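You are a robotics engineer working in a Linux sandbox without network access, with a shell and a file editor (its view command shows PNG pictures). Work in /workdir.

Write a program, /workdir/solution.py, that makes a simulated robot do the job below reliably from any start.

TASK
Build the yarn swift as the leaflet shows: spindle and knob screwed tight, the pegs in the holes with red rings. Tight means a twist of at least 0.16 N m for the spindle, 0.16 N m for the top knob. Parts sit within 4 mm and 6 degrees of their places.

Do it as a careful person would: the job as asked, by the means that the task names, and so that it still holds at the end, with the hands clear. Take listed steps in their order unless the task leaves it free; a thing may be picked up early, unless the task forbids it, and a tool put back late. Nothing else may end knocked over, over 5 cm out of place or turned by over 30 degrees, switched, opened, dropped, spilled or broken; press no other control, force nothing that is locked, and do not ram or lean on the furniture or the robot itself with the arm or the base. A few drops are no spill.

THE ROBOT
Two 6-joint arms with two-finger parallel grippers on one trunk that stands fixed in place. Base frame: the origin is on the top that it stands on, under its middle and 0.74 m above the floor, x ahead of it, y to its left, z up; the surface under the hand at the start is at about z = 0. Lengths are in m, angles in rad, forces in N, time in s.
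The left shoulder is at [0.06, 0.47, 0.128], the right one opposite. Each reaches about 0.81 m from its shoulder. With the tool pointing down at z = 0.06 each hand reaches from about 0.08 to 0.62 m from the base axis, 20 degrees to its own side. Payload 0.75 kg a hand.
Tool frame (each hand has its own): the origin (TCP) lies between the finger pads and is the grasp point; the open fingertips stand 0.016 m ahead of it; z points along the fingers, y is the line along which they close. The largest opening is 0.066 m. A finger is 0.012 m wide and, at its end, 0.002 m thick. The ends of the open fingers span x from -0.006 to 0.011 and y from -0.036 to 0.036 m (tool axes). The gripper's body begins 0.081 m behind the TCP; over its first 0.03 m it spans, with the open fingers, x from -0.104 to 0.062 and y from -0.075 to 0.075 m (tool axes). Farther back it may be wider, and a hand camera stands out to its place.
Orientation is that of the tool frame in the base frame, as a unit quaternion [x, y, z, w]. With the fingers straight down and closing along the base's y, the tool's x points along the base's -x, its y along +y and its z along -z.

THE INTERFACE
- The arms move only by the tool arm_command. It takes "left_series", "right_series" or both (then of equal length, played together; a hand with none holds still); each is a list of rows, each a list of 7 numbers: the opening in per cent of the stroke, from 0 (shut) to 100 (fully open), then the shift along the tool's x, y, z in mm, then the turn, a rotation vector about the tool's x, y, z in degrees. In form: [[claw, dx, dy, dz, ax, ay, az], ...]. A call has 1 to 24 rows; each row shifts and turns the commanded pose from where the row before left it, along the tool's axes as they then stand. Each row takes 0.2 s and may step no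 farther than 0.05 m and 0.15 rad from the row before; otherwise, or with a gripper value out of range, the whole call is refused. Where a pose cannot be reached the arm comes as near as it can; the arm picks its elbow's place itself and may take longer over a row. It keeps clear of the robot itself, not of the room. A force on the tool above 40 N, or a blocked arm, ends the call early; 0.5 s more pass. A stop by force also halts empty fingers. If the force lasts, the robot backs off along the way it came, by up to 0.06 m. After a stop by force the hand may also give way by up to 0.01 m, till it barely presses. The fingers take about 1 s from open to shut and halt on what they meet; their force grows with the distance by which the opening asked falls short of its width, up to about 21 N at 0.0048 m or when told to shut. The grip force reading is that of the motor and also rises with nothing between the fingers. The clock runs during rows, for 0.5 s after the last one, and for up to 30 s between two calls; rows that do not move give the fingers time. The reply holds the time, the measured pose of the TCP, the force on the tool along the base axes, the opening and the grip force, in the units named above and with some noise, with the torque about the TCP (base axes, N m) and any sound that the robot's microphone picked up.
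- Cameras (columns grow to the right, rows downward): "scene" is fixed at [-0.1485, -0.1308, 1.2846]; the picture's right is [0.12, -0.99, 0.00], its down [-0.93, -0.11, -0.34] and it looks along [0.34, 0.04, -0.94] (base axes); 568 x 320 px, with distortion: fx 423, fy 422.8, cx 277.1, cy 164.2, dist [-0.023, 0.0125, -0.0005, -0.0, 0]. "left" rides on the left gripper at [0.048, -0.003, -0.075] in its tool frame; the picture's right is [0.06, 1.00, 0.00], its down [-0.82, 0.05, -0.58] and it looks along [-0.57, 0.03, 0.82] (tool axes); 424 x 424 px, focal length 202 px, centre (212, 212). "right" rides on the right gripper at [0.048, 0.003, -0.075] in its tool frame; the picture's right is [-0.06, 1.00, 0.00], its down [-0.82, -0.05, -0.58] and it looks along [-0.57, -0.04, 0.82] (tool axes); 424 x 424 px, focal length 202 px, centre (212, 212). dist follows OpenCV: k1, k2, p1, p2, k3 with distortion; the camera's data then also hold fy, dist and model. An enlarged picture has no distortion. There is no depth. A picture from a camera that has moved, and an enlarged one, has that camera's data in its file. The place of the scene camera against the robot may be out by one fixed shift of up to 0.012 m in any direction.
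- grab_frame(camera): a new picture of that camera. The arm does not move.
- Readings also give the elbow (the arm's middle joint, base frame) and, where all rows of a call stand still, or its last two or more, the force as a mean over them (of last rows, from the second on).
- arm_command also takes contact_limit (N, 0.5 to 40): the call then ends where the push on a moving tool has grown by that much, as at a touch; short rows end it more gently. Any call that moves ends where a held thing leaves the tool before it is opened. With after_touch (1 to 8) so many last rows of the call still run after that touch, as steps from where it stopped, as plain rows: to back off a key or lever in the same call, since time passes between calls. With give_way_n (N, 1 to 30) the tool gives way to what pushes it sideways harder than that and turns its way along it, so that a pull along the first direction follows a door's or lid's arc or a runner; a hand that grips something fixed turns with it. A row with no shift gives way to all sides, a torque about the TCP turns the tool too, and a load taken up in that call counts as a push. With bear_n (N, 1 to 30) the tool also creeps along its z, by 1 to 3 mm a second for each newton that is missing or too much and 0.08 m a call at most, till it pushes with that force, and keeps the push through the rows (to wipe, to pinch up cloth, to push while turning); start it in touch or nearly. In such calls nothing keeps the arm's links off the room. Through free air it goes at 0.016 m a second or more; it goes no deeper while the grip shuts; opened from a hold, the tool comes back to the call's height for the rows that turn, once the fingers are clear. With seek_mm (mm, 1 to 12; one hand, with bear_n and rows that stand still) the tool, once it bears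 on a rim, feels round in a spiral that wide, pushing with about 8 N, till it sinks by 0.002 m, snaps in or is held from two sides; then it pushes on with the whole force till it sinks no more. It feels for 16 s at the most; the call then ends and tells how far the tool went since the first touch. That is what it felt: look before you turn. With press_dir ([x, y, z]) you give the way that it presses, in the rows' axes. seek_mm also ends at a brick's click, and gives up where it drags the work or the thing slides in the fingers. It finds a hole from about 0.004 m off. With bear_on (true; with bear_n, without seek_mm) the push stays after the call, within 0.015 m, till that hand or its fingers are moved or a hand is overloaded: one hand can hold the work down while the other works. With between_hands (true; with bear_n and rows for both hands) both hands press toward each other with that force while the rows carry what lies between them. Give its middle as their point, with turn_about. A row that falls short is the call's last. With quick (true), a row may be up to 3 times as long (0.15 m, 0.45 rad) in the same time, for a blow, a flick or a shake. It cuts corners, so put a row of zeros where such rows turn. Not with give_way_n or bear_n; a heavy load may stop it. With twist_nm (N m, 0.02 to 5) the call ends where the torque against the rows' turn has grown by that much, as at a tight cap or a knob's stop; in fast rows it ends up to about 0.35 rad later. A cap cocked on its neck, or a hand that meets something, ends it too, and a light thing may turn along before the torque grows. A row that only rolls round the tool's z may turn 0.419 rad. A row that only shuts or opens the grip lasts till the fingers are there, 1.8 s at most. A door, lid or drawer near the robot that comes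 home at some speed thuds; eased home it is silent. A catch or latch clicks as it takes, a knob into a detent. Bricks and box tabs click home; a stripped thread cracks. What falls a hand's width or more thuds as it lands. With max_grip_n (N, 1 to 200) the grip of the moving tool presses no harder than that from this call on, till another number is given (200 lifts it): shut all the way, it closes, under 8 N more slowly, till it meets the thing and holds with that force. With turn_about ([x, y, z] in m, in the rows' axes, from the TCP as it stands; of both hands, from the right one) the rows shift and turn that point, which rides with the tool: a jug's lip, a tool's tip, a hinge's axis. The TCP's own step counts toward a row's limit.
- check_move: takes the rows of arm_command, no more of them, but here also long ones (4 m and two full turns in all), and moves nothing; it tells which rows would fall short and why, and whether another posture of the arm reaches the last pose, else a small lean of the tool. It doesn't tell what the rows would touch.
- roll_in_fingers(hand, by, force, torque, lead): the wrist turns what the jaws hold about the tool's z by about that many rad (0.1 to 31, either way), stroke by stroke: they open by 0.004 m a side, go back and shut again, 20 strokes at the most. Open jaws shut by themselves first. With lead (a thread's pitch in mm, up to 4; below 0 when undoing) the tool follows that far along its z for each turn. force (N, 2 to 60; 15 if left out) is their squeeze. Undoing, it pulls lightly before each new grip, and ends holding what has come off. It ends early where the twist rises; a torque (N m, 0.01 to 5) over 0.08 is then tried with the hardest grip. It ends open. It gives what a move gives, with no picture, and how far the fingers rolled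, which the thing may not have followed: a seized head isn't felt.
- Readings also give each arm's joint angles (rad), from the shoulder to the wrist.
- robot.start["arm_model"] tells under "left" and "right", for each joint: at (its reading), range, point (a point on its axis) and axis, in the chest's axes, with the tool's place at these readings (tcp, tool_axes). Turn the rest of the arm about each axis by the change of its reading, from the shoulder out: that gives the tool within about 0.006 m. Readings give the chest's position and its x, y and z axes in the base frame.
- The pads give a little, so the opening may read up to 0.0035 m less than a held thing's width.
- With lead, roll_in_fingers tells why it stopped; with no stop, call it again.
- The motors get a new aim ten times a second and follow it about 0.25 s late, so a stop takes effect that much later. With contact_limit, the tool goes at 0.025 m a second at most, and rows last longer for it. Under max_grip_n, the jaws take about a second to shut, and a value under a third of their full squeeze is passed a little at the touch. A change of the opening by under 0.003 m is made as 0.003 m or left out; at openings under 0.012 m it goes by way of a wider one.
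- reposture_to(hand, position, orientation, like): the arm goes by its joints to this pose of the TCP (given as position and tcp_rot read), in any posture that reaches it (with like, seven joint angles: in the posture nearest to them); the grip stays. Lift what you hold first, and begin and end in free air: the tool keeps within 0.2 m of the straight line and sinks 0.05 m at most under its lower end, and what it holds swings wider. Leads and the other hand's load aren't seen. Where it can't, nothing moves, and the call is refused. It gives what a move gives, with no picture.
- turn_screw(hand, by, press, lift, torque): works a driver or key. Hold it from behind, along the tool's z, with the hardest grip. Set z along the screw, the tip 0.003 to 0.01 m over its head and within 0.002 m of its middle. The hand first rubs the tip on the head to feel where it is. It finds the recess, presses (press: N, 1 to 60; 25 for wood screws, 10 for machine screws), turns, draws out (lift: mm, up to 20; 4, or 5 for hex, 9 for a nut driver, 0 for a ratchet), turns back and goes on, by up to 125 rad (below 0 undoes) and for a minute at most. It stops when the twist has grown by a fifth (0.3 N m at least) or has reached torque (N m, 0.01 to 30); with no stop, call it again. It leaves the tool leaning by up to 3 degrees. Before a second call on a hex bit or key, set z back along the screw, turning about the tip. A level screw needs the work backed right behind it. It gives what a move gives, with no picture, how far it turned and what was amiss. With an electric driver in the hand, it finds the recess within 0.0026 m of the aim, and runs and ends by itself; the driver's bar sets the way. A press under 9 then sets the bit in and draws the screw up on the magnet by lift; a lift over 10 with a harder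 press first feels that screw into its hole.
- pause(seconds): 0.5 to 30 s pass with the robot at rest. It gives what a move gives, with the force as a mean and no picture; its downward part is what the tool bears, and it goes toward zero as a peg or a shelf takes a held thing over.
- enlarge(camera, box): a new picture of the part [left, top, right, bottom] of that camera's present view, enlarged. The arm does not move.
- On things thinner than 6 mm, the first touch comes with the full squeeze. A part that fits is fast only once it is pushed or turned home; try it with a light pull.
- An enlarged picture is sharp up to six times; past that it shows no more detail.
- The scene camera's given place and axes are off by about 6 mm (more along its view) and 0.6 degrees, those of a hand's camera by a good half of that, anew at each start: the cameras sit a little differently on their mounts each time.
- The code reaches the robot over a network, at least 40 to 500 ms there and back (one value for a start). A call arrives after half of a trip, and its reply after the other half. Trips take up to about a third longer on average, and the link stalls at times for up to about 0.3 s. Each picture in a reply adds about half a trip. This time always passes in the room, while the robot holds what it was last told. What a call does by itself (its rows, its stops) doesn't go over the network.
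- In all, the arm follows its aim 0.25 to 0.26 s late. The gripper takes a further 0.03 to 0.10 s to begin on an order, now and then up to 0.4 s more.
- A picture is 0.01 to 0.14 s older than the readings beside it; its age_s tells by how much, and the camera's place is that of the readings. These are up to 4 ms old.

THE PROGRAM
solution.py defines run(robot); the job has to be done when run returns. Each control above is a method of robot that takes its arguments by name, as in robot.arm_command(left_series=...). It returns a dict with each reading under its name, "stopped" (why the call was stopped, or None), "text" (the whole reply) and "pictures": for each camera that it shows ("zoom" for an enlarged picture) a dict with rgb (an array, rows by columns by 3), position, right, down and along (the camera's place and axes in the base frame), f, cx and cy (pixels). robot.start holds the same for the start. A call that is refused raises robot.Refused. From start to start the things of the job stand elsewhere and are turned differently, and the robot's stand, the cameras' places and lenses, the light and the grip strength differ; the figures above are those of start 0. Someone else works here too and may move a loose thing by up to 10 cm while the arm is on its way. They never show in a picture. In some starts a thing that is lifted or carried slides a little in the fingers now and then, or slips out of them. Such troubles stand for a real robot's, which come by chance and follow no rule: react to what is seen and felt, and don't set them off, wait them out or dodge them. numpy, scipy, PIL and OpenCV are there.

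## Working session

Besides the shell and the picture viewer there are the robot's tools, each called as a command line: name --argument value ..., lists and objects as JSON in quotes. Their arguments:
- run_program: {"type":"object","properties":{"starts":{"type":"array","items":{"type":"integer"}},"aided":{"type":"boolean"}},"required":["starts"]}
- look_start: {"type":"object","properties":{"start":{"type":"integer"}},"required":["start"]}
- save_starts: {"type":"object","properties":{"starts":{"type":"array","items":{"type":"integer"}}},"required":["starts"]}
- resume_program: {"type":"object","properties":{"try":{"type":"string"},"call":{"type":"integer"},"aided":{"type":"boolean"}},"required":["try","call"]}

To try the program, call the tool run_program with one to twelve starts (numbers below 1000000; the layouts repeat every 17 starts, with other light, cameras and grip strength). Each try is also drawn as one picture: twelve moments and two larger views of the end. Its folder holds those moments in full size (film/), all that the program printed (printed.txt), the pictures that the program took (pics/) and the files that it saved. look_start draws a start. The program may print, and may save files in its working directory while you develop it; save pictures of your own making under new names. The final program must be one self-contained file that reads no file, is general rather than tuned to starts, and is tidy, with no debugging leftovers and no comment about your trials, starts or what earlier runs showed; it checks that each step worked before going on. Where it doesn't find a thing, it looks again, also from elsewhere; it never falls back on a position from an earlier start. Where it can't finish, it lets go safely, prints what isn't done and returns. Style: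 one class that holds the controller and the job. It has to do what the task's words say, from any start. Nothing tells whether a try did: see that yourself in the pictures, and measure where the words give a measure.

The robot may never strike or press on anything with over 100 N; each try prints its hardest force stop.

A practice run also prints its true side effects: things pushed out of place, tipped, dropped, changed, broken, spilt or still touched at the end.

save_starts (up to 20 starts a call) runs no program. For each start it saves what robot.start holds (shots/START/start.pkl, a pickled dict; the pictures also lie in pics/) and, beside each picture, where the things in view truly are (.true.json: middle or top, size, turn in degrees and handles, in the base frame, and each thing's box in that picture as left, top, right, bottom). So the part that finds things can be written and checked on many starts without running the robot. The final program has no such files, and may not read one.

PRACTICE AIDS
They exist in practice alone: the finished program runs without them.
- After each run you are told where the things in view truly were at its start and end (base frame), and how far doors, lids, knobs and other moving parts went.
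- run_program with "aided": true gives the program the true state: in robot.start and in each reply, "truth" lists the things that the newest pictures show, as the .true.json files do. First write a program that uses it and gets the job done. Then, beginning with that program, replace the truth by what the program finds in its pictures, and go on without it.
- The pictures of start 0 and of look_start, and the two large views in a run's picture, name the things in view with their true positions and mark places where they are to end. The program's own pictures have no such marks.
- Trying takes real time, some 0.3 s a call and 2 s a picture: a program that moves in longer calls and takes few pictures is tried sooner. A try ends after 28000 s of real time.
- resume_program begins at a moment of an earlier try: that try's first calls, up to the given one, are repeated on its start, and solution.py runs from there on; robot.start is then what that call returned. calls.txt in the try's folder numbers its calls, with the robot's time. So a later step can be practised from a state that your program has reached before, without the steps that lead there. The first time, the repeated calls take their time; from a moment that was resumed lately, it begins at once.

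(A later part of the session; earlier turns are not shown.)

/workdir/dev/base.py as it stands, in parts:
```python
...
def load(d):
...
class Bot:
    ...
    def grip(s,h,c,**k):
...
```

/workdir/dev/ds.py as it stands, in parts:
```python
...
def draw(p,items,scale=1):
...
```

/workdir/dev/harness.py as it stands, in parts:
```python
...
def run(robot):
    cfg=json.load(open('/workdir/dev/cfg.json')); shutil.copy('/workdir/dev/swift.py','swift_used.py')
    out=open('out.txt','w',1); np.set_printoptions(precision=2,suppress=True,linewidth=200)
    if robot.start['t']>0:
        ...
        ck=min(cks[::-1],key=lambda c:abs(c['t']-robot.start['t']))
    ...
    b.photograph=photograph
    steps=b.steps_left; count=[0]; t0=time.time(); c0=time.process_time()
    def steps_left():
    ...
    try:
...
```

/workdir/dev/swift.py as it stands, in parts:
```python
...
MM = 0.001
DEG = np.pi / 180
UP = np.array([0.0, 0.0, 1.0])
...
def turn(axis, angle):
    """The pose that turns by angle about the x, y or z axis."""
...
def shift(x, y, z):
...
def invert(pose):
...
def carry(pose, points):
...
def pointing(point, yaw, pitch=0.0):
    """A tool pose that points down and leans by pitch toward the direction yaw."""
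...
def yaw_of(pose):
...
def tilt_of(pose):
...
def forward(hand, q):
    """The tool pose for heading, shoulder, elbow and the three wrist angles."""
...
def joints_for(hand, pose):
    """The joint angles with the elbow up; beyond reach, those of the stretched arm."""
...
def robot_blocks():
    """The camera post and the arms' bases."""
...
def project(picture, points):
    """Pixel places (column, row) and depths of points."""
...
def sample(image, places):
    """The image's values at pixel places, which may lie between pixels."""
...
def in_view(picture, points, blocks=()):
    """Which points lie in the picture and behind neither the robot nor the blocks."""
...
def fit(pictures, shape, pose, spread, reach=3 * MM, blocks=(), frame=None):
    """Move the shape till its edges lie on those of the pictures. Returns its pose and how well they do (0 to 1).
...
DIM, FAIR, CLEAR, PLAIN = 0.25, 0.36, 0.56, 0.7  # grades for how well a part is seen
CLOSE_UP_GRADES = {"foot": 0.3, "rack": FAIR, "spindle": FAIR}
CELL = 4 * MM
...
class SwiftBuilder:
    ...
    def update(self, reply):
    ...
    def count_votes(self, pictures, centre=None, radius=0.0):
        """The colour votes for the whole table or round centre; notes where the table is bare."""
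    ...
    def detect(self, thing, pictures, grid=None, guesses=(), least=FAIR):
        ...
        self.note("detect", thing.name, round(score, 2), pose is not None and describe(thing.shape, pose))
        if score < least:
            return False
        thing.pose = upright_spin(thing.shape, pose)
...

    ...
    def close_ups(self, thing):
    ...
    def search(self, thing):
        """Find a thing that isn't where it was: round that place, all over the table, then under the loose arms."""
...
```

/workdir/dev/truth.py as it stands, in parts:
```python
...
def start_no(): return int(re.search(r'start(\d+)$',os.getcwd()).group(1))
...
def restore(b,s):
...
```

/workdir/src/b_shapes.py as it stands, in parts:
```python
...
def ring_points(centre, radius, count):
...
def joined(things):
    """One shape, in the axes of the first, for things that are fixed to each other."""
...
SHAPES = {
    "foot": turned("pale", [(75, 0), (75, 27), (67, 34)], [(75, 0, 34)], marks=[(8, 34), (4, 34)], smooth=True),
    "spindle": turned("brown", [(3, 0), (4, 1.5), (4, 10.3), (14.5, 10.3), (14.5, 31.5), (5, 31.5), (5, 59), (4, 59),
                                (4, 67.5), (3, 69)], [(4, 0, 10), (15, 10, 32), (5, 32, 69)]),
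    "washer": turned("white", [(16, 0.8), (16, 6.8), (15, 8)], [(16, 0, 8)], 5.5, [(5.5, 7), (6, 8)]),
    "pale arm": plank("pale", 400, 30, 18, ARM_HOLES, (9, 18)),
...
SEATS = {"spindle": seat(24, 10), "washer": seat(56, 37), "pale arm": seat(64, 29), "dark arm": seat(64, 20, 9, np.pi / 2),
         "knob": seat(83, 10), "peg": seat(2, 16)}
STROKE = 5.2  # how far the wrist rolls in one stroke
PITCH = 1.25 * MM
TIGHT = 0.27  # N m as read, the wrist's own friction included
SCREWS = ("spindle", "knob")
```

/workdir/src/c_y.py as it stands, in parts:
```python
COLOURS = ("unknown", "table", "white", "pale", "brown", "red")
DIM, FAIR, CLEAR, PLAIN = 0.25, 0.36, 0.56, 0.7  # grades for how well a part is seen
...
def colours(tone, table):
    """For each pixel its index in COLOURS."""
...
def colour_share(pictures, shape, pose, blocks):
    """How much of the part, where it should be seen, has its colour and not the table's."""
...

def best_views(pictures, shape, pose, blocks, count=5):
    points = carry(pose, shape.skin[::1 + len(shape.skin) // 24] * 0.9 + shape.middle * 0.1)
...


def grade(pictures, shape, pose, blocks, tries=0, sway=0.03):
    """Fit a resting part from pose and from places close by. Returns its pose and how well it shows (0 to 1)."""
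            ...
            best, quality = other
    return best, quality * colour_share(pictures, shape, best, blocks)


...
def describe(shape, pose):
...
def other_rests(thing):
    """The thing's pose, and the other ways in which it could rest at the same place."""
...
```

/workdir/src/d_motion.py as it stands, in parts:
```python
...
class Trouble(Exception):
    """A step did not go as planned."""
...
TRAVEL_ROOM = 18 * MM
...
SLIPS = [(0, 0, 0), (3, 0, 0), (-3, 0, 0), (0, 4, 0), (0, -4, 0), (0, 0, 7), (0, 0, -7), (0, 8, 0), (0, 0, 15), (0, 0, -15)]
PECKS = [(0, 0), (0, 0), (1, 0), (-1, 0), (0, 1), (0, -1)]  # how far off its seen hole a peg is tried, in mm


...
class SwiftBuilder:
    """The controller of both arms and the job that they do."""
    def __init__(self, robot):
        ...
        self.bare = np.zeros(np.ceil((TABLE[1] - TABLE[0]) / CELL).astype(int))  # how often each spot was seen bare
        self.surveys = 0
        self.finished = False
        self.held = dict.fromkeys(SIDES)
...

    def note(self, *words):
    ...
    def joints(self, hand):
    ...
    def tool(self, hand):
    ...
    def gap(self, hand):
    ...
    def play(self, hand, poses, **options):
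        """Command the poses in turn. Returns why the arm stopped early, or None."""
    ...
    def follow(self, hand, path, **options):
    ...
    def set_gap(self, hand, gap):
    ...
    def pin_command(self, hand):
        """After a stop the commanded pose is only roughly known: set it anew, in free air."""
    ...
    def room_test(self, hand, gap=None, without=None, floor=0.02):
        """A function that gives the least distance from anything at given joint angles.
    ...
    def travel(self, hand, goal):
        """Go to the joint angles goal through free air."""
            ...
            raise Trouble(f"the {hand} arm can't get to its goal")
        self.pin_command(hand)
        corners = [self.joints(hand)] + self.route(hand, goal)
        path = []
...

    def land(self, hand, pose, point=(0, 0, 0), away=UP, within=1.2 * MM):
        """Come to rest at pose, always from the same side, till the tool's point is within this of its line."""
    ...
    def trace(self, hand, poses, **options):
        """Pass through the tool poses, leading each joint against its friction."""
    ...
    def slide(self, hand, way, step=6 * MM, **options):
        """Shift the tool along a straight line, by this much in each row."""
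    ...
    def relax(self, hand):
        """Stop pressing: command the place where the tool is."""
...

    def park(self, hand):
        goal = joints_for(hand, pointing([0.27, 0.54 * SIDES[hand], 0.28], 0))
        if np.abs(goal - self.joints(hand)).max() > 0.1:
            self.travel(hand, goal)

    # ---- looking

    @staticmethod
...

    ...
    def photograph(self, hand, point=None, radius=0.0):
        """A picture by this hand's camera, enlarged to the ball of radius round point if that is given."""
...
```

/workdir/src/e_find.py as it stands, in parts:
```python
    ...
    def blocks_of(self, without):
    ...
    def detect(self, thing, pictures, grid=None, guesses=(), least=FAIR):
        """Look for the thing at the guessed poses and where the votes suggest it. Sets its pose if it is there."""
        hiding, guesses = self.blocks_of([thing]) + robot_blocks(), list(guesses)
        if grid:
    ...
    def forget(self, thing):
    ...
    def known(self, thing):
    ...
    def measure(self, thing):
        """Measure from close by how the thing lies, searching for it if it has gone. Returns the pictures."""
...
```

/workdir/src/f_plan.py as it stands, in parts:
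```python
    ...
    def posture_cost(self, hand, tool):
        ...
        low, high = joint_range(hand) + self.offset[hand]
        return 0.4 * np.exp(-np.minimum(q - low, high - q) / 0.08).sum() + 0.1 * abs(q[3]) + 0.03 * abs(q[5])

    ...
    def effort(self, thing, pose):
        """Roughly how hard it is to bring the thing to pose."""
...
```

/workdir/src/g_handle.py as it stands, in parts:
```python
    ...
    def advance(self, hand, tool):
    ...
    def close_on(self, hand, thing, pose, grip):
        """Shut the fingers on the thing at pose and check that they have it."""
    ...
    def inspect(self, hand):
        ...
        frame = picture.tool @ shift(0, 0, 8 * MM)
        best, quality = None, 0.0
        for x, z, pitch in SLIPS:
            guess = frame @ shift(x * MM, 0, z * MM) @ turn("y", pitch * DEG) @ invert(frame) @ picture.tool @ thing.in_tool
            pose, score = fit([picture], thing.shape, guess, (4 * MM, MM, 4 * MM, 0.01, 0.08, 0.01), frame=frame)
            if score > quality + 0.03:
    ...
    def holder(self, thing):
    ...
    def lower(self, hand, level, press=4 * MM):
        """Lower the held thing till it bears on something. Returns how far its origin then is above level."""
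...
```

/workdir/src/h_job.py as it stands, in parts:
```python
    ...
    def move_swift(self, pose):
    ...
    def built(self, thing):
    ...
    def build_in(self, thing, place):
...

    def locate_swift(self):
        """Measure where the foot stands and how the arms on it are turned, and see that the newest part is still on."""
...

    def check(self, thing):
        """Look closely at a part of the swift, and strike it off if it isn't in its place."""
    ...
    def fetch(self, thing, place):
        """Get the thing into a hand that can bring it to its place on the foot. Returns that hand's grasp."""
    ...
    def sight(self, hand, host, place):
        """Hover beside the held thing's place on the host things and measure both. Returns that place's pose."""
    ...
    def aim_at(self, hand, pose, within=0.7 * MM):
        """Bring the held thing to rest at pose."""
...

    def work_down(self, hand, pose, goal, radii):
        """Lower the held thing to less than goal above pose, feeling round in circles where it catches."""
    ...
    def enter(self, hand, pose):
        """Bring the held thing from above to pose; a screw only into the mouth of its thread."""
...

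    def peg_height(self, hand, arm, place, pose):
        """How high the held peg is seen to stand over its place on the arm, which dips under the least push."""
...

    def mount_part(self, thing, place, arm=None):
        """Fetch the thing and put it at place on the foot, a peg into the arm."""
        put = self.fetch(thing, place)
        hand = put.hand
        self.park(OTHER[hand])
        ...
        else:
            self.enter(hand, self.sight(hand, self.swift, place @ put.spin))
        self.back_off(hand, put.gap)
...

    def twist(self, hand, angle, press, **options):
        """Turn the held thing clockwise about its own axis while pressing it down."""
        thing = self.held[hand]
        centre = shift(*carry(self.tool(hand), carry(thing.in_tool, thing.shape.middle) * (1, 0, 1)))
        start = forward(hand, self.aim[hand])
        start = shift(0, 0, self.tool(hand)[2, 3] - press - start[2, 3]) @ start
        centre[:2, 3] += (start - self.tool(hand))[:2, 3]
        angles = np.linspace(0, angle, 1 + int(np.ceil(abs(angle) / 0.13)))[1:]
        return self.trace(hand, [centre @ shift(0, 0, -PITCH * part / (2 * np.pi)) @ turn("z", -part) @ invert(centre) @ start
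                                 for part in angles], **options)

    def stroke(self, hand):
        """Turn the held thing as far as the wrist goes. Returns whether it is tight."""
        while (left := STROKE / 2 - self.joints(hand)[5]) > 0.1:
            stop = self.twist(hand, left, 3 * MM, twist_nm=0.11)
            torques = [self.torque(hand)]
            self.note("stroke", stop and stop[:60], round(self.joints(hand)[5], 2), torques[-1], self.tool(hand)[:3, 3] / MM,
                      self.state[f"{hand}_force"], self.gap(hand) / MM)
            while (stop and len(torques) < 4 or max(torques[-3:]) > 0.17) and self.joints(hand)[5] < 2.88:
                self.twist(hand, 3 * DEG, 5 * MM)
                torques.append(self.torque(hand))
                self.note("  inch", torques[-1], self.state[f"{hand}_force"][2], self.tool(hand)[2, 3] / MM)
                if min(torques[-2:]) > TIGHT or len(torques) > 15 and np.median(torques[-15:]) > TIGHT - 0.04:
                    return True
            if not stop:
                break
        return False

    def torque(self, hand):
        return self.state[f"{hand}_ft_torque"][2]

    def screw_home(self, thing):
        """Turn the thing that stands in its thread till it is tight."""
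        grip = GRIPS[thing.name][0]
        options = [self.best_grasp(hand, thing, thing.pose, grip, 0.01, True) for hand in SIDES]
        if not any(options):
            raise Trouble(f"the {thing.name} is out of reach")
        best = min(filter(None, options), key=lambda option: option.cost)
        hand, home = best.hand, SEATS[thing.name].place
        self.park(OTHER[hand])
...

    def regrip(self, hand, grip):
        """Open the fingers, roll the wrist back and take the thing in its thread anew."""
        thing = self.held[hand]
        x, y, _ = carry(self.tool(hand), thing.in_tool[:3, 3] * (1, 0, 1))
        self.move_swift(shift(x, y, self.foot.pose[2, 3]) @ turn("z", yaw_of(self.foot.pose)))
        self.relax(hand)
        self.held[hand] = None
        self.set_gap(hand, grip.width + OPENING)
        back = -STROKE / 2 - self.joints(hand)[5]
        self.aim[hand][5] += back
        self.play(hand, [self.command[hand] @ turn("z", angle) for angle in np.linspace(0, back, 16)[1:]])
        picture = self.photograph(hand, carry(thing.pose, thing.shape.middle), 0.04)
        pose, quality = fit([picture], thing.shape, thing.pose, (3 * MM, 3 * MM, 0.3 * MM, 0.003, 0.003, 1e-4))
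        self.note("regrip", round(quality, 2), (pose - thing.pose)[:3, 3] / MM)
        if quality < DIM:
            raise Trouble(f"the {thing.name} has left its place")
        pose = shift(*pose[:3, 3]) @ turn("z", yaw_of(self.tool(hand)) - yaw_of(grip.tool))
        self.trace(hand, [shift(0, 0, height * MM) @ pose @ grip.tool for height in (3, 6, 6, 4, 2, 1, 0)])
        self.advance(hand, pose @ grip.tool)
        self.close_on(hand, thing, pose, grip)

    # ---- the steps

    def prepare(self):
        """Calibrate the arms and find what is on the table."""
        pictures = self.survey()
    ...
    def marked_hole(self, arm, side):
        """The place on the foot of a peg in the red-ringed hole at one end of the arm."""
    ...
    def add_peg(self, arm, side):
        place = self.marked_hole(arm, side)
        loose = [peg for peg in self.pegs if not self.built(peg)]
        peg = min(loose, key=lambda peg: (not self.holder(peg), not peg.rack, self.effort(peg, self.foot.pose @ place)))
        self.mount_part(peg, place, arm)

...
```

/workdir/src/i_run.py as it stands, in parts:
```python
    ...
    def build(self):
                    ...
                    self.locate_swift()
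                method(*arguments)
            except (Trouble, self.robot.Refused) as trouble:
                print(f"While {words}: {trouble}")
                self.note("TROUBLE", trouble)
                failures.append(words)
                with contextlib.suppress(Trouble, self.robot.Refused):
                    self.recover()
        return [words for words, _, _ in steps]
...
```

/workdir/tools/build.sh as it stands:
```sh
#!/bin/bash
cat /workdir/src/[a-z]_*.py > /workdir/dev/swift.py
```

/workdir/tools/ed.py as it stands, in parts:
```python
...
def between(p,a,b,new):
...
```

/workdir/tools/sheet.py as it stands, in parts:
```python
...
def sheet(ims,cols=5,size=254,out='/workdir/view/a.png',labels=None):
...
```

```bash
cd /workdir; cat > /tmp/e.py <<'EOF'
from tools.ed import *
H='src/h_job.py'
between(H,'    def locate_swift(self):','    def check(self, thing):','''    def fit_swift(self, pictures, yaw):
        """Fit the whole swift, once its foot is found; its arms may have turned from yaw. Returns how well it fits."""
        self.move_swift(shift(*self.foot.pose[:2, 3], 0) @ turn("z", yaw))
        pose = self.foot.pose
        turning = [thing for thing in self.swift if thing.name in ("pale arm", "dark arm", "peg")]
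        if turning:
            pose = max((pose @ turn("z", angle) for angle in np.arange(-180, 180, 3) * DEG), key=lambda pose: sum(
                colour_share(pictures, thing.shape, pose @ thing.place, ()) for thing in turning) + 0.05 * np.cos(yaw_of(pose) - yaw))
        spread = (4 * MM, 4 * MM, 2 * MM, 0.002, 0.002, 0.05 * bool(turning))
        pose, quality = max((fit(pictures, joined(self.swift), pose, spread, reach, frame=pose) for reach in (5 * MM, 10 * MM)),
                            key=lambda item: item[1])
        self.move_swift(pose)
        return quality

    def locate_swift(self):
        """Measure where the swift stands and how it is turned, and see that the newest part is still on."""
        yaw, last = yaw_of(self.foot.pose), self.swift[-1]
        for _ in range(3):
            pictures = self.measure(self.foot)
            quality = self.fit_swift(pictures, yaw)
            score = grade(pictures, last.shape, last.pose, self.blocks_of([last]))[1]
            self.note("swift", round(quality, 2), round(score, 2), round((yaw_of(self.foot.pose) - yaw) / DEG, 1))
            if quality > DIM:
                return score > DIM or last is self.foot or last.tight or self.check(last)
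            self.forget(self.foot)
        raise Trouble("the swift can't be made out")

''')
between(H,'    def work_down(','    def peg_height(','''    def wiggle(self, hand, pose, radius, petals):
        """Move the held thing round pose: in a circle, or in petals that pass through its middle."""
        centre = pose @ invert(self.held[hand].in_tool)
        angles = np.linspace(0, 2 * np.pi, 24) if petals else np.arange(14) * np.pi / 6
        spots = radius * np.cos(petals / 2 * angles) * np.exp(1j * (angles + self.random.uniform(0, 2 * np.pi)))
        self.trace(hand, [shift(spot.real, spot.imag, 0) @ centre for spot in spots])

    def work_down(self, hand, pose, goal, wiggles):
        """Lower the held thing to less than goal above pose, feeling round where it catches. Returns its height."""
        thing = self.held[hand]
        high = self.lower(hand, pose[2, 3])
        self.note("lower", high / MM, goal / MM, (thing.pose - pose)[:2, 3] / MM, self.state[f"{hand}_force"])
        for radius, petals in wiggles:
            if high > goal:
                self.wiggle(hand, shift(0, 0, high - 2.5 * MM - radius / 2) @ pose, radius, petals)
                high = self.lower(hand, pose[2, 3])
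                self.note("wiggle", radius / MM, high / MM, (thing.pose - pose)[:2, 3] / MM, self.state[f"{hand}_force"])
        return high

    def slip_on(self, hand, pose):
        """Slide the held thing down the spindle to pose."""
        thing = self.held[hand]
        self.aim_at(hand, shift(0, 0, SEATS[thing.name].depth + 2.5 * MM) @ pose)
        if self.work_down(hand, pose, 2.5 * MM, WIGGLES) > 2.5 * MM:
            raise Trouble(f"the {thing.name} does not go into its place")

    def start_screw(self, hand, pose):
        """Give the held screw its first turn in the thread at pose. Returns how high it then stands."""
        thing, roll = self.held[hand], self.joints(hand)[5]
        aside = (pose @ invert(thing.in_tool))[:3, 1] * (9 * MM, 9 * MM, 0)
        self.aim_at(hand, shift(*aside + (SEATS[thing.name].depth + 5 * MM) * UP) @ pose, 2 * MM)
        rim = self.lower(hand, pose[2, 3])
        self.note("rim", rim / MM, (thing.pose - pose)[:2, 3] / MM)
        self.slide(hand, 15 * MM * UP)
        self.aim_at(hand, shift(0, 0, rim + 2.5 * MM) @ pose)
        high = self.work_down(hand, pose, rim - 1.3 * MM, WIGGLES[:2])
        if high > rim - 1.3 * MM:
            raise Trouble(f"the {thing.name} does not find its thread")
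        self.stroke(hand)
        self.note("first stroke", (high - thing.pose[2, 3] + pose[2, 3]) / MM)
        if thing.pose[2, 3] - pose[2, 3] > high - 0.4 * MM:
            self.twist(hand, roll - self.joints(hand)[5], RUNNING_PRESS)
            raise Trouble(f"the thread of the {thing.name} does not catch")
        return thing.pose[2, 3] - pose[2, 3]

''')
between(H,'    def peg_height(','    def mount_part(','''    def peg_offset(self, hand, arm, place, pose):
        """How far the held peg is seen to stand from its place on the arm, which dips under the least push."""
        peg, hole = self.held[hand], carry(pose, 16 * MM * UP)
        picture = self.photograph(hand, hole, 0.055)
        fits = [fit([picture], arm.shape, shift(0, 0, -dip * MM) @ pose @ invert(place), (MM, MM, 4 * MM, 0.02, 0.02, 0.01),
                    2 * MM, self.blocks_of([arm]), shift(*hole)) for dip in (0, 4, 8, 12)]
        seen, quality = max(fits, key=lambda item: item[1])
        tip, score = fit([picture], peg.shape, peg.pose, (0.3 * MM, 0.3 * MM, MM, 0.02, 0.02, 1e-4), 2 * MM, frame=picture.tool)
        self.note("peg", round(quality, 2), round(score, 2), (seen @ place - pose)[:3, 3] / MM, (tip - peg.pose)[:3, 3] / MM,
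                  (tip - seen @ place)[:3, 3] / MM)
        return (tip - seen @ place)[:3, 3]

    def set_peg(self, hand, arm, place):
        peg = self.held[hand]
        for _ in range(5):
            pose = self.sight(hand, [arm], place)
            self.aim_at(hand, shift(0, 0, 19 * MM) @ pose)
            for height, most in ((9 * MM, 12.5 * MM), (-2.5 * MM, 3 * MM)):
                self.slide(hand, ((pose - peg.pose)[2, 3] + height) * UP, 3 * MM)
                miss = self.peg_offset(hand, arm, place, pose)
                for radius in (1.2 * MM, 2 * MM):
                    if miss[2] > most:
                        self.wiggle(hand, shift(*(peg.pose - pose)[:3, 3] - miss * (1, 1, 0)) @ pose, radius, 4)
                        miss = self.peg_offset(hand, arm, place, pose)
                if miss[2] > most:
                    break
            else:
                return
            self.slide(hand, ((pose - peg.pose)[2, 3] + 35 * MM) * UP)
        raise Trouble("the peg does not go into its hole")

    def sits_at(self, thing, place):
        """Whether the thing turns out to be at its place on the foot already."""
        def miss():
            return carry(thing.pose, thing.shape.middle) - carry(self.foot.pose @ place, thing.shape.middle)

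        if self.holder(thing) or not self.known(thing) or np.linalg.norm(miss()) > 0.03:
            return False
        self.measure(thing)
        return np.linalg.norm(miss()[:2]) < 3 * MM and abs(miss()[2]) < 3 * MM + 4 * MM * (thing.name in SCREWS) \\
            and tilt_of(thing.pose) < 6 * DEG and (thing.shape.round or abs((self.foot.pose @ place)[:3, 0] @ thing.pose[:3, 1]) < 0.1)

''')
sub(H,'''        put = self.fetch(thing, place)
''','''        if self.sits_at(thing, place):
            return self.build_in(thing, shift(0, 0, (thing.pose - self.foot.pose @ place)[2, 3] * (thing.name in SCREWS)) @ place)
        put = self.fetch(thing, place)
''')
sub(H,'self.enter(hand, self.sight(','self.slip_on(hand, self.sight(')
between(H,'    def twist(','    def torque(','''    def twist(self, hand, angle, press, **options):
        """Turn the held thing clockwise about its own axis, pressing it straight down with about this force."""
        thing = self.held[hand]
        give = (self.state[f"{hand}_force"] - press * UP) * GIVE
        start = shift(*give) @ forward(hand, self.aim[hand] + self.lead[hand])
        centre = shift(*carry(start, carry(thing.in_tool, thing.shape.middle) * (1, 0, 1)))
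        angles = np.linspace(0, angle, 2 + int(abs(angle) / 0.13))[1:]
        path = [joints_for(hand, centre @ shift(0, 0, -PITCH * part / (2 * np.pi)) @ turn("z", -part) @ invert(centre) @ start)
                for part in angles]
        self.aim[hand], self.lead[hand] = path[-1], np.zeros(6)
        return self.follow(hand, path, **options)

    def stroke(self, hand):
        """Turn the held thing as far as the wrist goes. Returns whether it is tight."""
        drags = self.drags[hand]
        while (left := STROKE / 2 - self.joints(hand)[5]) > 0.1:
            stop = self.twist(hand, min(left, 1.8), RUNNING_PRESS, twist_nm=0.11)
            self.note("stroke", stop and stop[:60], round(self.joints(hand)[5], 2), self.torque(hand), self.tool(hand)[:3, 3] / MM,
                      self.state[f"{hand}_force"], self.gap(hand) / MM)
            if not stop and self.torque(hand) < np.median(drags) + 0.09:
                drags.append(self.torque(hand))
            elif self.tighten(hand, np.median(drags)):
                return True
        return False

    def tighten(self, hand, drag):
        """Turn by small steps, pressing so that the foot stays put. Returns whether the torque beyond drag got tight."""
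        torques = [0.0]
        for index in range(24):
            self.twist(hand, 2 * DEG * (index > 0), min(14 + index, 24))
            torques.append(self.torque(hand) - drag)
            self.note("  inch", round(torques[-1], 2), self.state[f"{hand}_force"], self.tool(hand)[:3, 3] / MM, self.joints(hand)[5] / DEG)
            if min(torques[-2:]) > TIGHT:
                return True
            if self.joints(hand)[5] > 2.88 or index > 4 and max(torques[-4:]) < 0.06:
                break
        return False

''')
between(H,'    def regrip(','    # ---- the steps','''    def regrip(self, hand, grip):
        """Open the fingers, roll the wrist back and take the thing in its thread anew."""
        thing = self.held[hand]
        x, y, _ = carry(self.tool(hand), thing.in_tool[:3, 3] * (1, 0, 1))
        self.move_swift(shift(x, y, self.foot.pose[2, 3]) @ turn("z", yaw_of(self.foot.pose)))
        self.relax(hand)
        self.held[hand] = None
        self.set_gap(hand, FULL_GAP)
        back = -STROKE / 2 - self.joints(hand)[5]
        self.aim[hand][5] += back
        self.play(hand, [self.command[hand] @ turn("z", angle) for angle in np.linspace(0, back, 16)[1:]])
        picture = self.photograph(hand, carry(thing.pose, thing.shape.middle), 0.04)
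        pose, quality = max((fit([picture], thing.shape, thing.pose, (5 * MM, 5 * MM, 0.5 * MM, 0.003, 0.003, 1e-4), reach)
                             for reach in (3 * MM, 8 * MM)), key=lambda item: item[1])
        self.note("regrip", round(quality, 2), (pose - thing.pose)[:3, 3] / MM)
        if quality < FAIR:
            raise Trouble(f"the {thing.name} has left its place")
        pose = shift(*pose[:3, 3]) @ turn("z", yaw_of(self.tool(hand)) - yaw_of(grip.tool))
        self.trace(hand, [shift(0, 0, height * MM) @ pose @ grip.tool for height in (3, 6, 6, 4, 2, 1, 0)])
        if np.linalg.norm((self.tool(hand) - pose @ grip.tool)[:2, 3]) > 1.8 * MM:
            self.land(hand, shift(0, 0, 2 * MM) @ pose @ grip.tool)
        self.advance(hand, pose @ grip.tool)
        self.close_on(hand, thing, pose, grip)

''')
sub(H,'''        place = self.marked_hole(arm, side)
        loose = [peg for peg in self.pegs if not self.built(peg)]
        peg = min(loose, key=lambda peg: (not self.holder(peg), not peg.rack, self.effort(peg, self.foot.pose @ place)))
''','''        if (arm.name, side) not in self.holes:
            self.holes[arm.name, side] = self.marked_hole(arm, side)
        place = self.holes[arm.name, side]
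        loose = [peg for peg in self.pegs if not self.built(peg)]
        peg = min(loose, key=lambda peg: (not self.holder(peg), peg.place is not place, not peg.rack,
                                          self.effort(peg, self.foot.pose @ place)))
''')
B='src/b_shapes.py'
sub(B,'''TIGHT = 0.27  # N m as read, the wrist's own friction included
''','''TIGHT = 0.22  # N m beyond the torque that is read while a screw runs free
RUNNING_PRESS = 4  # N
GIVE = np.array([0.3, 0.3, 0.7]) * MM  # how far the command is moved for each N that is read too much
''')
D='src/d_motion.py'
sub(D,'''PECKS = [(0, 0), (0, 0), (1, 0), (-1, 0), (0, 1), (0, -1)]  # how far off its seen hole a peg is tried, in mm
''','''WIGGLES = [(0.8 * MM, 0), (1.5 * MM, 0), (3 * MM, 4), (4.5 * MM, 4), (6 * MM, 4)]  # radius and petals
''')
sub(D,'''        self.surveys = 0
''','''        self.drags = {hand: [0.08] for hand in SIDES}  # torques read while a screw ran free
        self.journey = None  # the hand that travelled last, and its goal
        self.mishaps = []  # the journeys that ended in trouble during this step
        self.holes = {}  # the places of the pegs, by arm and end
        self.surveys = 0
''')
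sub(D,'''        self.pin_command(hand)
        corners''','''        self.journey = hand, goal
        self.pin_command(hand)
        corners''')
between(D,'    def park(self, hand):','    # ---- looking','''    def park(self, hand):
        room = self.room_test(hand)
        goals = [joints_for(hand, pointing([x, 0.54 * SIDES[hand], 0.28], yaw * DEG)) for x in (0.27, 0.35) for yaw in (0, 90, -90)]
        if all(np.abs(goal - self.joints(hand)).max() > 0.1 for goal in goals):
            self.travel(hand, max(goals, key=lambda goal: min(room(goal), TRAVEL_ROOM)))

''')
sub('src/f_plan.py','''        return 0.4 * np.exp(-np.minimum(q - low, high - q) / 0.08).sum() + 0.1 * abs(q[3]) + 0.03 * abs(q[5])''',
'''        shunned = sum(np.exp(-((q - goal)**2).sum() / 0.2) for side, goal in self.mishaps if side == hand)
        return 0.4 * np.exp(-np.minimum(q - low, high - q) / 0.08).sum() + 0.1 * abs(q[3]) + 0.03 * abs(q[5]) + shunned''')
sub('src/i_run.py','''                method(*arguments)
''','''                method(*arguments)
                self.mishaps = []
''')
sub('src/i_run.py','''                failures.append(words)
''','''                failures.append(words)
                self.mishaps += [self.journey] if self.journey else []
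''')
sub('src/g_handle.py','''(4 * MM, MM, 4 * MM, 0.01, 0.08, 0.01), frame=frame)''','''spread, frame=frame)''')
sub('src/g_handle.py','''        best, quality = None, 0.0
        for x, z, pitch in SLIPS:''','''        spread = (4 * MM, MM, 4 * MM, 0.06 if thing.name == "peg" else 0.01, 0.08, 0.01)
        best, quality = None, 0.0
        for x, z, pitch in SLIPS:''')
sub('src/e_find.py','''        hiding, guesses = self.blocks_of([thing]) + robot_blocks(), list(guesses)''','''        hiding, guesses = self.blocks_of([thing] + self.swift * (thing is self.foot)) + robot_blocks(), list(guesses)''')
sub('src/c_y.py','''def best_views(''','''def halo_share(pictures, shape, pose):
    """How much of the part's colour shows close round it."""
    points = ring_points(carry(pose, shape.middle), shape.size + 6 * MM, 40)[0]
    shown = [colours(sample(item.tone, project(item, points)[0]), item.table)[in_view(item, points, shape.blocks(pose)), 0]
             for item in pictures]
    shown = np.concatenate([[], *shown])
    return (shown == COLOURS.index(shape.colour)).sum() / (len(shown) + 1)


def best_views(''')
sub('src/c_y.py','''    return best, quality * colour_share(pictures, shape, best, blocks)''','''    if shape.colour in ("white", "red"):
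        quality *= 1 - halo_share(pictures, shape, best)
    return best, quality * colour_share(pictures, shape, best, blocks)''')
EOF
tools/py /tmp/e.py; cat > /tmp/t21.py <<'EOF'
from dev.ds import *
def things(p,name): return [T for k,T in p.things if k==name]
for run,ns in (('029_start55',(210,212)),('029_start55',(215,)),('029_start55',(231,233)),('029_start55',(407,409)),('029_start51',(271,273)),('029_start51',(276,))):
    P=[pic(run,n) for n in ns]; T=things(P[0],'washer')[0]; s=SHAPES['washer']; g=grade(P,s,T,[],3); print(run,ns,round(g[1],2),round(halo_share(P,s,g[0]),2))
for run,ns in (('029_start51',(405,407)),('029_start51',(446,)),('029_start52',(465,))):
    P=[pic(run,n) for n in ns]; T=things(P[0],'knob')[0]; s=SHAPES['knob']; g=grade(P,s,T,[],3); print(run,ns,round(g[1],2),round(halo_share(P,s,g[0]),2))
# foot under the cross
for run,ck,ns in (('029_start51',495,(570,571,573,574)),('029_start52',405,(408,409,411,412)),('029_start52',478,(481,482,484,485)),('029_start54',604,(608,609,611,612))):
    d=f'/workdir/runs/{run}'; b=SwiftBuilder(R0); restore(b,pickle.load(open(f'{d}/ck{ck}.pkl','rb'))['s']); b.note=print
    P=[pic(run,n) for n in range(ns[0]-2,ns[-1]+1) if os.path.exists(f'{d}/p/{n}.pkl')][-4:]
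    yaw=yaw_of(b.foot.pose); b.foot.pose=things(P[0],'foot')[0]; t=b.foot
    near = fit(P, t.shape, t.pose, (0.02, 0.02, MM, 0.001, 0.001, 0.1), 12 * MM)[0]
    b.detect(t,P,guesses=other_rests(t)+[near],least=0.1); print(b.fit_swift(P,yaw),describe(t.shape,t.pose))
# peg in hand
ims=[]
for n in (489,493,505,561):
    p=pic('029_start54',n); T=max(things(p,'peg'),key=lambda T:T[2,3]); s=SHAPES['peg']; fr=p.tool@shift(0,0,8*MM)
    for sp in (0.01,0.06):
        q,sc=fit([p],s,T,(4*MM,MM,4*MM,sp,.08,.01),frame=fr); print(n,sp,round(sc,2),(invert(p.tool)@q)[:3,3]/MM,(invert(p.tool)@q)[:3,2])
    ims.append(draw(p,[(s,q)],2))
sheet(ims,4,400)
EOF
tools/py /tmp/t21.py
```

```text
Traceback (most recent call last):
  File "/tmp/e.py", line 3, in <module>
    between(H,'    def locate_swift(self):','    def check(self, thing):','''    def fit_swift(self, pictures, yaw):
    ~~~~~~~^^^^^^^^^^^^^^^^^^^^^^^^^^^^^^^^^^^^^^^^^^^^^^^^^^^^^^^^^^^^^^^^^^^^^^^^^^^^^^^^^^^^^^^^^^^^^^^^^^^^^^^^^
  File "/workdir/tools/ed.py", line 4, in between
    p='/workdir/src/'+p+'.py'; s=open(p).read(); i=s.index(a); j=s.index(b,i) if b else len(s); open(p,'w').write(s[:i]+new+s[j:])
                                 ~~~~^^^
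FileNotFoundError: [Errno 2] No such file or directory: '/workdir/src/src/h_job.py.py'
Traceback (most recent call last):
  File "/tmp/t21.py", line 4, in <module>
    P=[pic(run,n) for n in ns]; T=things(P[0],'washer')[0]; s=SHAPES['washer']; g=grade(P,s,T,[],3); print(run,ns,round(g[1],2),round(halo_share(P,s,g[0]),2))
                                                                                                                                      ^^^^^^^^^^
NameError: name 'halo_share' is not defined. Did you mean: 'colour_share'?
```

```bash
cd /workdir; cat tools/ed.py; grep -c let_go src/i_run.py; grep -c troubles dev/harness.py
```

```text
def sub(p,a,b,n=1):
    p='/workdir/src/'+p+'.py' if '/' not in p else '/workdir/'+p; s=open(p).read(); assert s.count(a)>=1,(p,a); assert n==0 or s.count(a)==n,(p,a,s.count(a)); open(p,'w').write(s.replace(a,b))
def between(p,a,b,new):
    p='/workdir/src/'+p+'.py'; s=open(p).read(); i=s.index(a); j=s.index(b,i) if b else len(s); open(p,'w').write(s[:i]+new+s[j:])
1
3
```

```bash
cd /workdir; sed -i "s#    p='/workdir/src/'+p+'.py'; s=open(p).read(); i=#    p='/workdir/src/'+p+'.py' if '/' not in p else '/workdir/'+p; s=open(p).read(); i=#" tools/ed.py; tools/py /tmp/e.py && tools/py /tmp/t21.py
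```

```text
Traceback (most recent call last):
  File "/tmp/t21.py", line 4, in <module>
    P=[pic(run,n) for n in ns]; T=things(P[0],'washer')[0]; s=SHAPES['washer']; g=grade(P,s,T,[],3); print(run,ns,round(g[1],2),round(halo_share(P,s,g[0]),2))
                                                                                  ~~~~~^^^^^^^^^^^^
  File "/workdir/dev/swift.py", line 619, in grade
    quality *= 1 - halo_share(pictures, shape, best)
                   ~~~~~~~~~~^^^^^^^^^^^^^^^^^^^^^^^
  File "/workdir/dev/swift.py", line 595, in halo_share
    shown = [colours(sample(item.tone, project(item, points)[0]), item.table)[in_view(item, points, shape.blocks(pose)), 0]
             ~~~~~~~~~~~~~~~~~~~~~~~~~~~~~~~~~~~~~~~~~~~~~~~~~~~~~~~~~~~~~~~~^^^^^^^^^^^^^^^^^^^^^^^^^^^^^^^^^^^^^^^^^^^^^^
IndexError: too many indices for array: array is 1-dimensional, but 2 were indexed
```

```bash
cd /workdir; sed -i 's/shape.blocks(pose)), 0\]/shape.blocks(pose))]/' src/c_y.py; tools/py /tmp/t21.py
```

```text
029_start55 (210, 212) 0.26 0.46
029_start55 (215,) 0.27 0.44
029_start55 (231, 233) 0.25 0.48
029_start55 (407, 409) 0.83 0.0
029_start51 (271, 273) 0.56 0.0
029_start51 (276,) 0.81 0.0
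029_start51 (405, 407) 0.58 0.0
029_start51 (446,) 0.64 0.0
029_start52 (465,) 0.62 0.0
detect foot 0.26 [ 254.5 -141.7   16.7    3.2    0.7]
0.6498310243581505 [ 254.5 -141.9   16.9   58.3    0.2]
detect foot 0.1 [ 269.  -163.6   19.    44.1    1.2]
0.15945234794460755 [ 269.6 -170.9   17.8   59.9    0. ]
detect foot 0.13 [ 280.2 -196.4   17.5   69.4    0.6]
0.6143413076556636 [ 273.7 -204.5   18.4   75.1    0.2]
detect foot 0.3 [198.  -80.4  17.3  43.7   2.1]
0.601268538037787 [198.5 -80.5  14.9  46.3   0.3]
489 0.01 0.68 [49.79 -2.53 91.91] [-0.47  0.03 -0.88]
489 0.06 0.68 [49.74 -2.61 91.85] [-0.47  0.03 -0.88]
493 0.01 0.65 [49.38 -2.78 92.98] [-0.48  0.03 -0.88]
493 0.06 0.66 [49.38 -2.79 92.96] [-0.48  0.03 -0.88]
505 0.01 0.65 [49.9  -2.87 92.73] [-0.48  0.03 -0.88]
505 0.06 0.65 [49.9  -2.88 92.73] [-0.48  0.03 -0.88]
561 0.01 0.69 [52.38 -2.74 90.81] [-0.5   0.03 -0.86]
561 0.06 0.7 [52.38 -2.74 90.81] [-0.5   0.03 -0.86]
```

View /workdir/view/a.png

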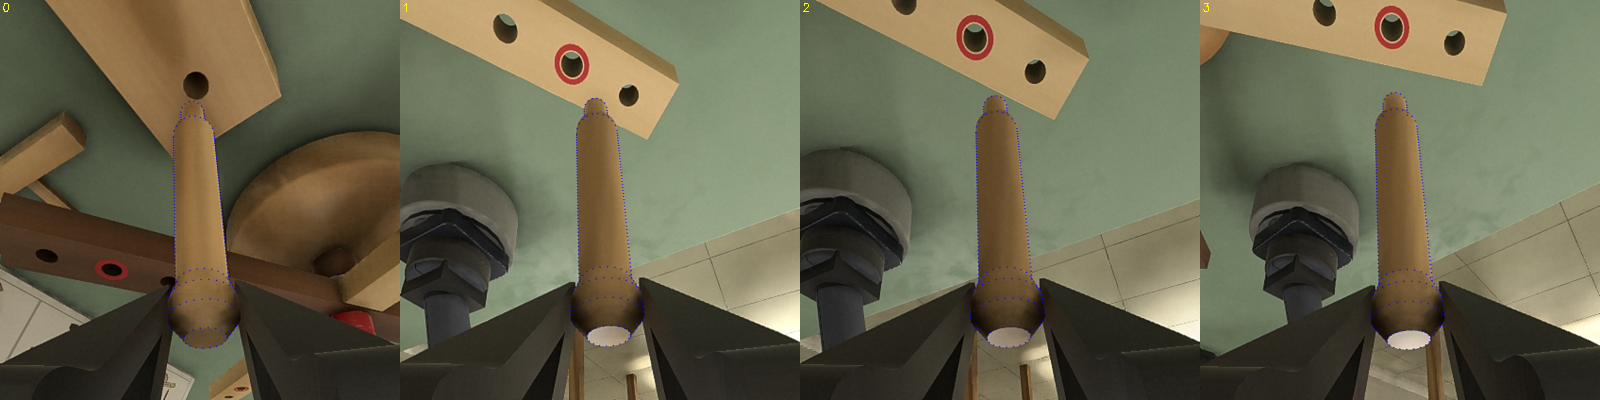

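```bash
cd /workdir; cat > /tmp/t22.py <<'EOF'
from dev.ds import *
def things(p,name): return [T for k,T in p.things if k==name]
for n in (489,491,493,500,505,511):
    p=pic('029_start54',n); T=max(things(p,'peg'),key=lambda T:T[2,3]); s=SHAPES['peg']; fr=p.tool@shift(0,0,8*MM)
    print(n,'prior',(invert(p.tool)@T)[:3,3]/MM,(invert(p.tool)@T)[:3,2])
    q,sc=fit([p],s,T,(4*MM,MM,4*MM,.01,.08,.01),frame=fr); print('   ',round(sc,2),(invert(p.tool)@q)[:3,3]/MM,(invert(p.tool)@q)[:3,2])
    q,sc=fit([p],s,T,(0.3 * MM, 0.3 * MM, MM, 0.02, 0.02, 1e-4), 2 * MM, frame=p.tool); print('   ',round(sc,2),(invert(p.tool)@q)[:3,3]/MM,(invert(p.tool)@q)[:3,2])
EOF
tools/py /tmp/t22.py
```

```text
489 prior [52.34 -0.23 90.75] [-0.5   0.   -0.87]
    0.68 [49.79 -2.53 91.91] [-0.47  0.03 -0.88]
    0.66 [50.19 -2.53 91.93] [-0.48  0.03 -0.88]
491 prior [50.92 -1.66 91.52] [-0.47  0.03 -0.88]
    0.77 [49.43 -2.76 93.15] [-0.44  0.03 -0.9 ]
    0.74 [49.62 -2.77 92.39] [-0.46  0.03 -0.89]
493 prior [51.07 -1.51 91.69] [-0.47  0.02 -0.88]
    0.65 [49.38 -2.78 92.98] [-0.48  0.03 -0.88]
    0.56 [49.41 -2.71 91.74] [-0.46  0.03 -0.89]
500 prior [50.16 -2.01 92.73] [-0.48  0.03 -0.88]
    0.72 [50.33 -2.73 94.67] [-0.49  0.03 -0.87]
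    0.69 [50.07 -2.75 93.11] [-0.48  0.03 -0.88]
505 prior [50.33 -1.88 93.17] [-0.48  0.03 -0.88]
    0.65 [49.9  -2.87 92.73] [-0.48  0.03 -0.88]
    0.63 [49.9  -2.85 92.19] [-0.48  0.03 -0.88]
511 prior [50.55 -2.22 92.38] [-0.48  0.03 -0.88]
    0.69 [50.46 -2.78 93.78] [-0.48  0.03 -0.88]
    0.69 [50.34 -2.78 92.73] [-0.48  0.03 -0.88]
```

```bash
cd /workdir; cat > /tmp/e.py <<'EOF'
from tools.ed import *
H='h_job'
between(H,'''        for _ in range(3):
            pictures = self.measure(self.foot)''','    def check(self, thing):','''        for _ in range(3):
            if not self.known(self.foot):
                self.search(self.foot)
            pictures = self.close_ups(self.foot)
            quality = self.fit_swift(pictures, yaw)
            if quality < 0.45 and self.detect(self.foot, pictures, self.count_votes(pictures, self.foot.pose[:3, 3], 0.16)):
                quality = self.fit_swift(pictures, yaw)
            score = grade(pictures, last.shape, last.pose, self.blocks_of([last]))[1]
            self.note("swift", round(quality, 2), round(score, 2), self.foot.pose[:3, 3] / MM, round((yaw_of(self.foot.pose) - yaw) / DEG, 1))
            if quality > FAIR:
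                return score > DIM or last is self.foot or last.tight or self.check(last)
            self.forget(self.foot)
        raise Trouble("the swift can't be made out")

''')
between(H,'    def peg_offset(','    def sits_at(','''    def watch_peg(self, hand, arm, place, pose):
        """Measure the held peg and its place on the arm, which dips under the least push. Returns that place."""
        peg, hole = self.held[hand], carry(pose, 16 * MM * UP)
        picture = self.photograph(hand, hole, 0.055)
        fits = [fit([picture], arm.shape, shift(0, 0, -dip * MM) @ pose @ invert(place), (MM, MM, 4 * MM, 0.02, 0.02, 0.01),
                    2 * MM, self.blocks_of([arm]), shift(*hole)) for dip in (0, 4, 8, 12)]
        seen, quality = max(fits, key=lambda item: item[1])
        peg.pose, score = fit([picture], peg.shape, picture.tool @ peg.in_tool, (0.3 * MM, 0.3 * MM, MM, 0.02, 0.02, 1e-4), 2 * MM,
                              frame=picture.tool)
        peg.in_tool = invert(picture.tool) @ peg.pose
        self.note("peg", round(quality, 2), round(score, 2), (seen @ place - pose)[:3, 3] / MM, (peg.pose - seen @ place)[:3, 3] / MM)
        if min(quality, score) < DIM:
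            raise Trouble("the peg and its hole can't be made out")
        return (seen @ place)[:3, 3]

    def set_peg(self, hand, arm, place):
        peg = self.held[hand]
        for _ in range(5):
            pose = self.sight(hand, [arm], place)
            self.aim_at(hand, shift(0, 0, 19 * MM) @ pose)
            for height, most in ((9 * MM, 12.5 * MM), (-2.5 * MM, 3 * MM)):
                self.slide(hand, ((pose - peg.pose)[2, 3] + height) * UP, 3 * MM)
                hole = self.watch_peg(hand, arm, place, pose)
                for radius in (1.2 * MM, 2 * MM):
                    if peg.pose[2, 3] - hole[2] > most:
                        self.wiggle(hand, shift(*hole[:2] - pose[:2, 3], height) @ pose, radius, 4)
                        hole = self.watch_peg(hand, arm, place, pose)
                if peg.pose[2, 3] - hole[2] > most:
                    break
            else:
                return
            self.slide(hand, ((pose - peg.pose)[2, 3] + 35 * MM) * UP)
        raise Trouble("the peg does not go into its hole")

''')
sub('e_find','''        if score < least:
''','''        if score < (0.18 if thing is self.foot and self.built(self.parts["pale arm"]) else least):
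''')
sub('c_y','{"foot": 0.3, "rack"','{"rack"')
sub('dev/harness.py','''cfg=json.load(open('/workdir/dev/cfg.json'));''','''cfg=json.load(open('/workdir/dev/cfg.json')); cfg.update(cfg.get(str(start_no()),{}));''')
sub('dev/harness.py','''    steps=b.steps_left;''','''    regrip=b.regrip
    def regrip2(hand,grip):
        t=b.held[hand]; p=b.photograph(hand,carry(t.pose,t.shape.middle),0.04); T=p.tool@t.in_tool
        q,s=max((fit([p],t.shape,T,(5*MM,1*MM,3*MM,.05,.05,1e-4),r,frame=p.tool) for r in (3*MM,7*MM)),key=lambda x:x[1])
        b.note('   end',round(s,2),carry(invert(p.tool)@T,t.shape.middle)/MM,carry(invert(p.tool)@q,t.shape.middle)/MM,round(tilt_of(q)/DEG,1))
        regrip(hand,grip)
    if cfg.get('ends'): b.regrip=regrip2
    steps=b.steps_left;''')
EOF
tools/py /tmp/e.py; cat > /tmp/t21.py <<'EOF'
from dev.ds import *
def things(p,name): return [T for k,T in p.things if k==name]
for run,ck,ns in (('029_start51',495,(498,502)),('029_start51',495,(504,506)),('029_start51',495,(509,567)),('029_start52',405,(406,412)),('029_start52',455,(456,462)),('029_start52',478,(479,485)),('029_start54',604,(606,612))):
    d=f'/workdir/runs/{run}'; b=SwiftBuilder(R0); restore(b,pickle.load(open(f'{d}/ck{ck}.pkl','rb'))['s']); b.note=print
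    P=[pic(run,n) for n in range(ns[0],ns[-1]+1) if os.path.exists(f'{d}/p/{n}.pkl')]
    yaw=yaw_of(b.foot.pose); t=b.foot; print(run,ns,len(P))
    if len(P)==4: print(' first',b.fit_swift(P,yaw),describe(t.shape,t.pose))
    if b.detect(t,P,b.count_votes(P,t.pose[:3,3],0.16)) and len(P)<5: print(' ',b.fit_swift(P,yaw),describe(t.shape,t.pose))
EOF
tools/py /tmp/t21.py
```

```text
029_start51 (498, 502) 4
 first 0.23224869441525586 [ 234.5 -174.    16.4   58.1    0. ]
detect foot 0.13 [ 245.3 -157.7   19.7    2.6    2.3]
029_start51 (504, 506) 2
detect foot 0.24 [ 253.3 -144.4   14.3    0.2    2.6]
  0.57974002527473 [ 254.3 -141.4   16.6   58.4    0.1]
029_start51 (509, 567) 29
detect foot 0.36 [ 254.9 -141.9   18.3    1.5    2.9]
029_start52 (406, 412) 4
 first 0.15945234794460755 [ 269.6 -170.9   17.8   59.9    0. ]
detect foot 0.23 [ 277.7 -180.6   19.     6.6    1.1]
  0.5981435228959748 [ 276.5 -180.5   17.6   57.9    0.1]
029_start52 (456, 462) 4
 first 0.1928889591558533 [ 278.8 -189.8   16.2   69.4    0. ]
detect foot 0.21 [ 283.3 -198.9   17.4    1.1    3.6]
  0.6157809726570741 [ 281.5 -197.3   17.9   67.     0.2]
029_start52 (479, 485) 4
 first 0.6146835180488708 [ 273.7 -204.5   18.4   75.1    0.2]
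detect foot 0.25 [ 275.  -205.    17.3    6.1    3.8]
  0.6135877362128691 [ 273.7 -204.5   18.4   75.1    0.2]
029_start54 (606, 612) 4
 first 0.6007972546160268 [198.5 -80.5  14.9  46.3   0.3]
detect foot 0.28 [198.1 -80.2  13.7   1.1   0.8]
  0.6012871299867545 [198.5 -80.5  14.9  46.3   0.3]
```

```bash
cd /workdir; tools/build.sh; echo '{"recover":1,"troubles":3,"real":4000,"ends":1}' > dev/cfg.json
```

```text
(no output)
```

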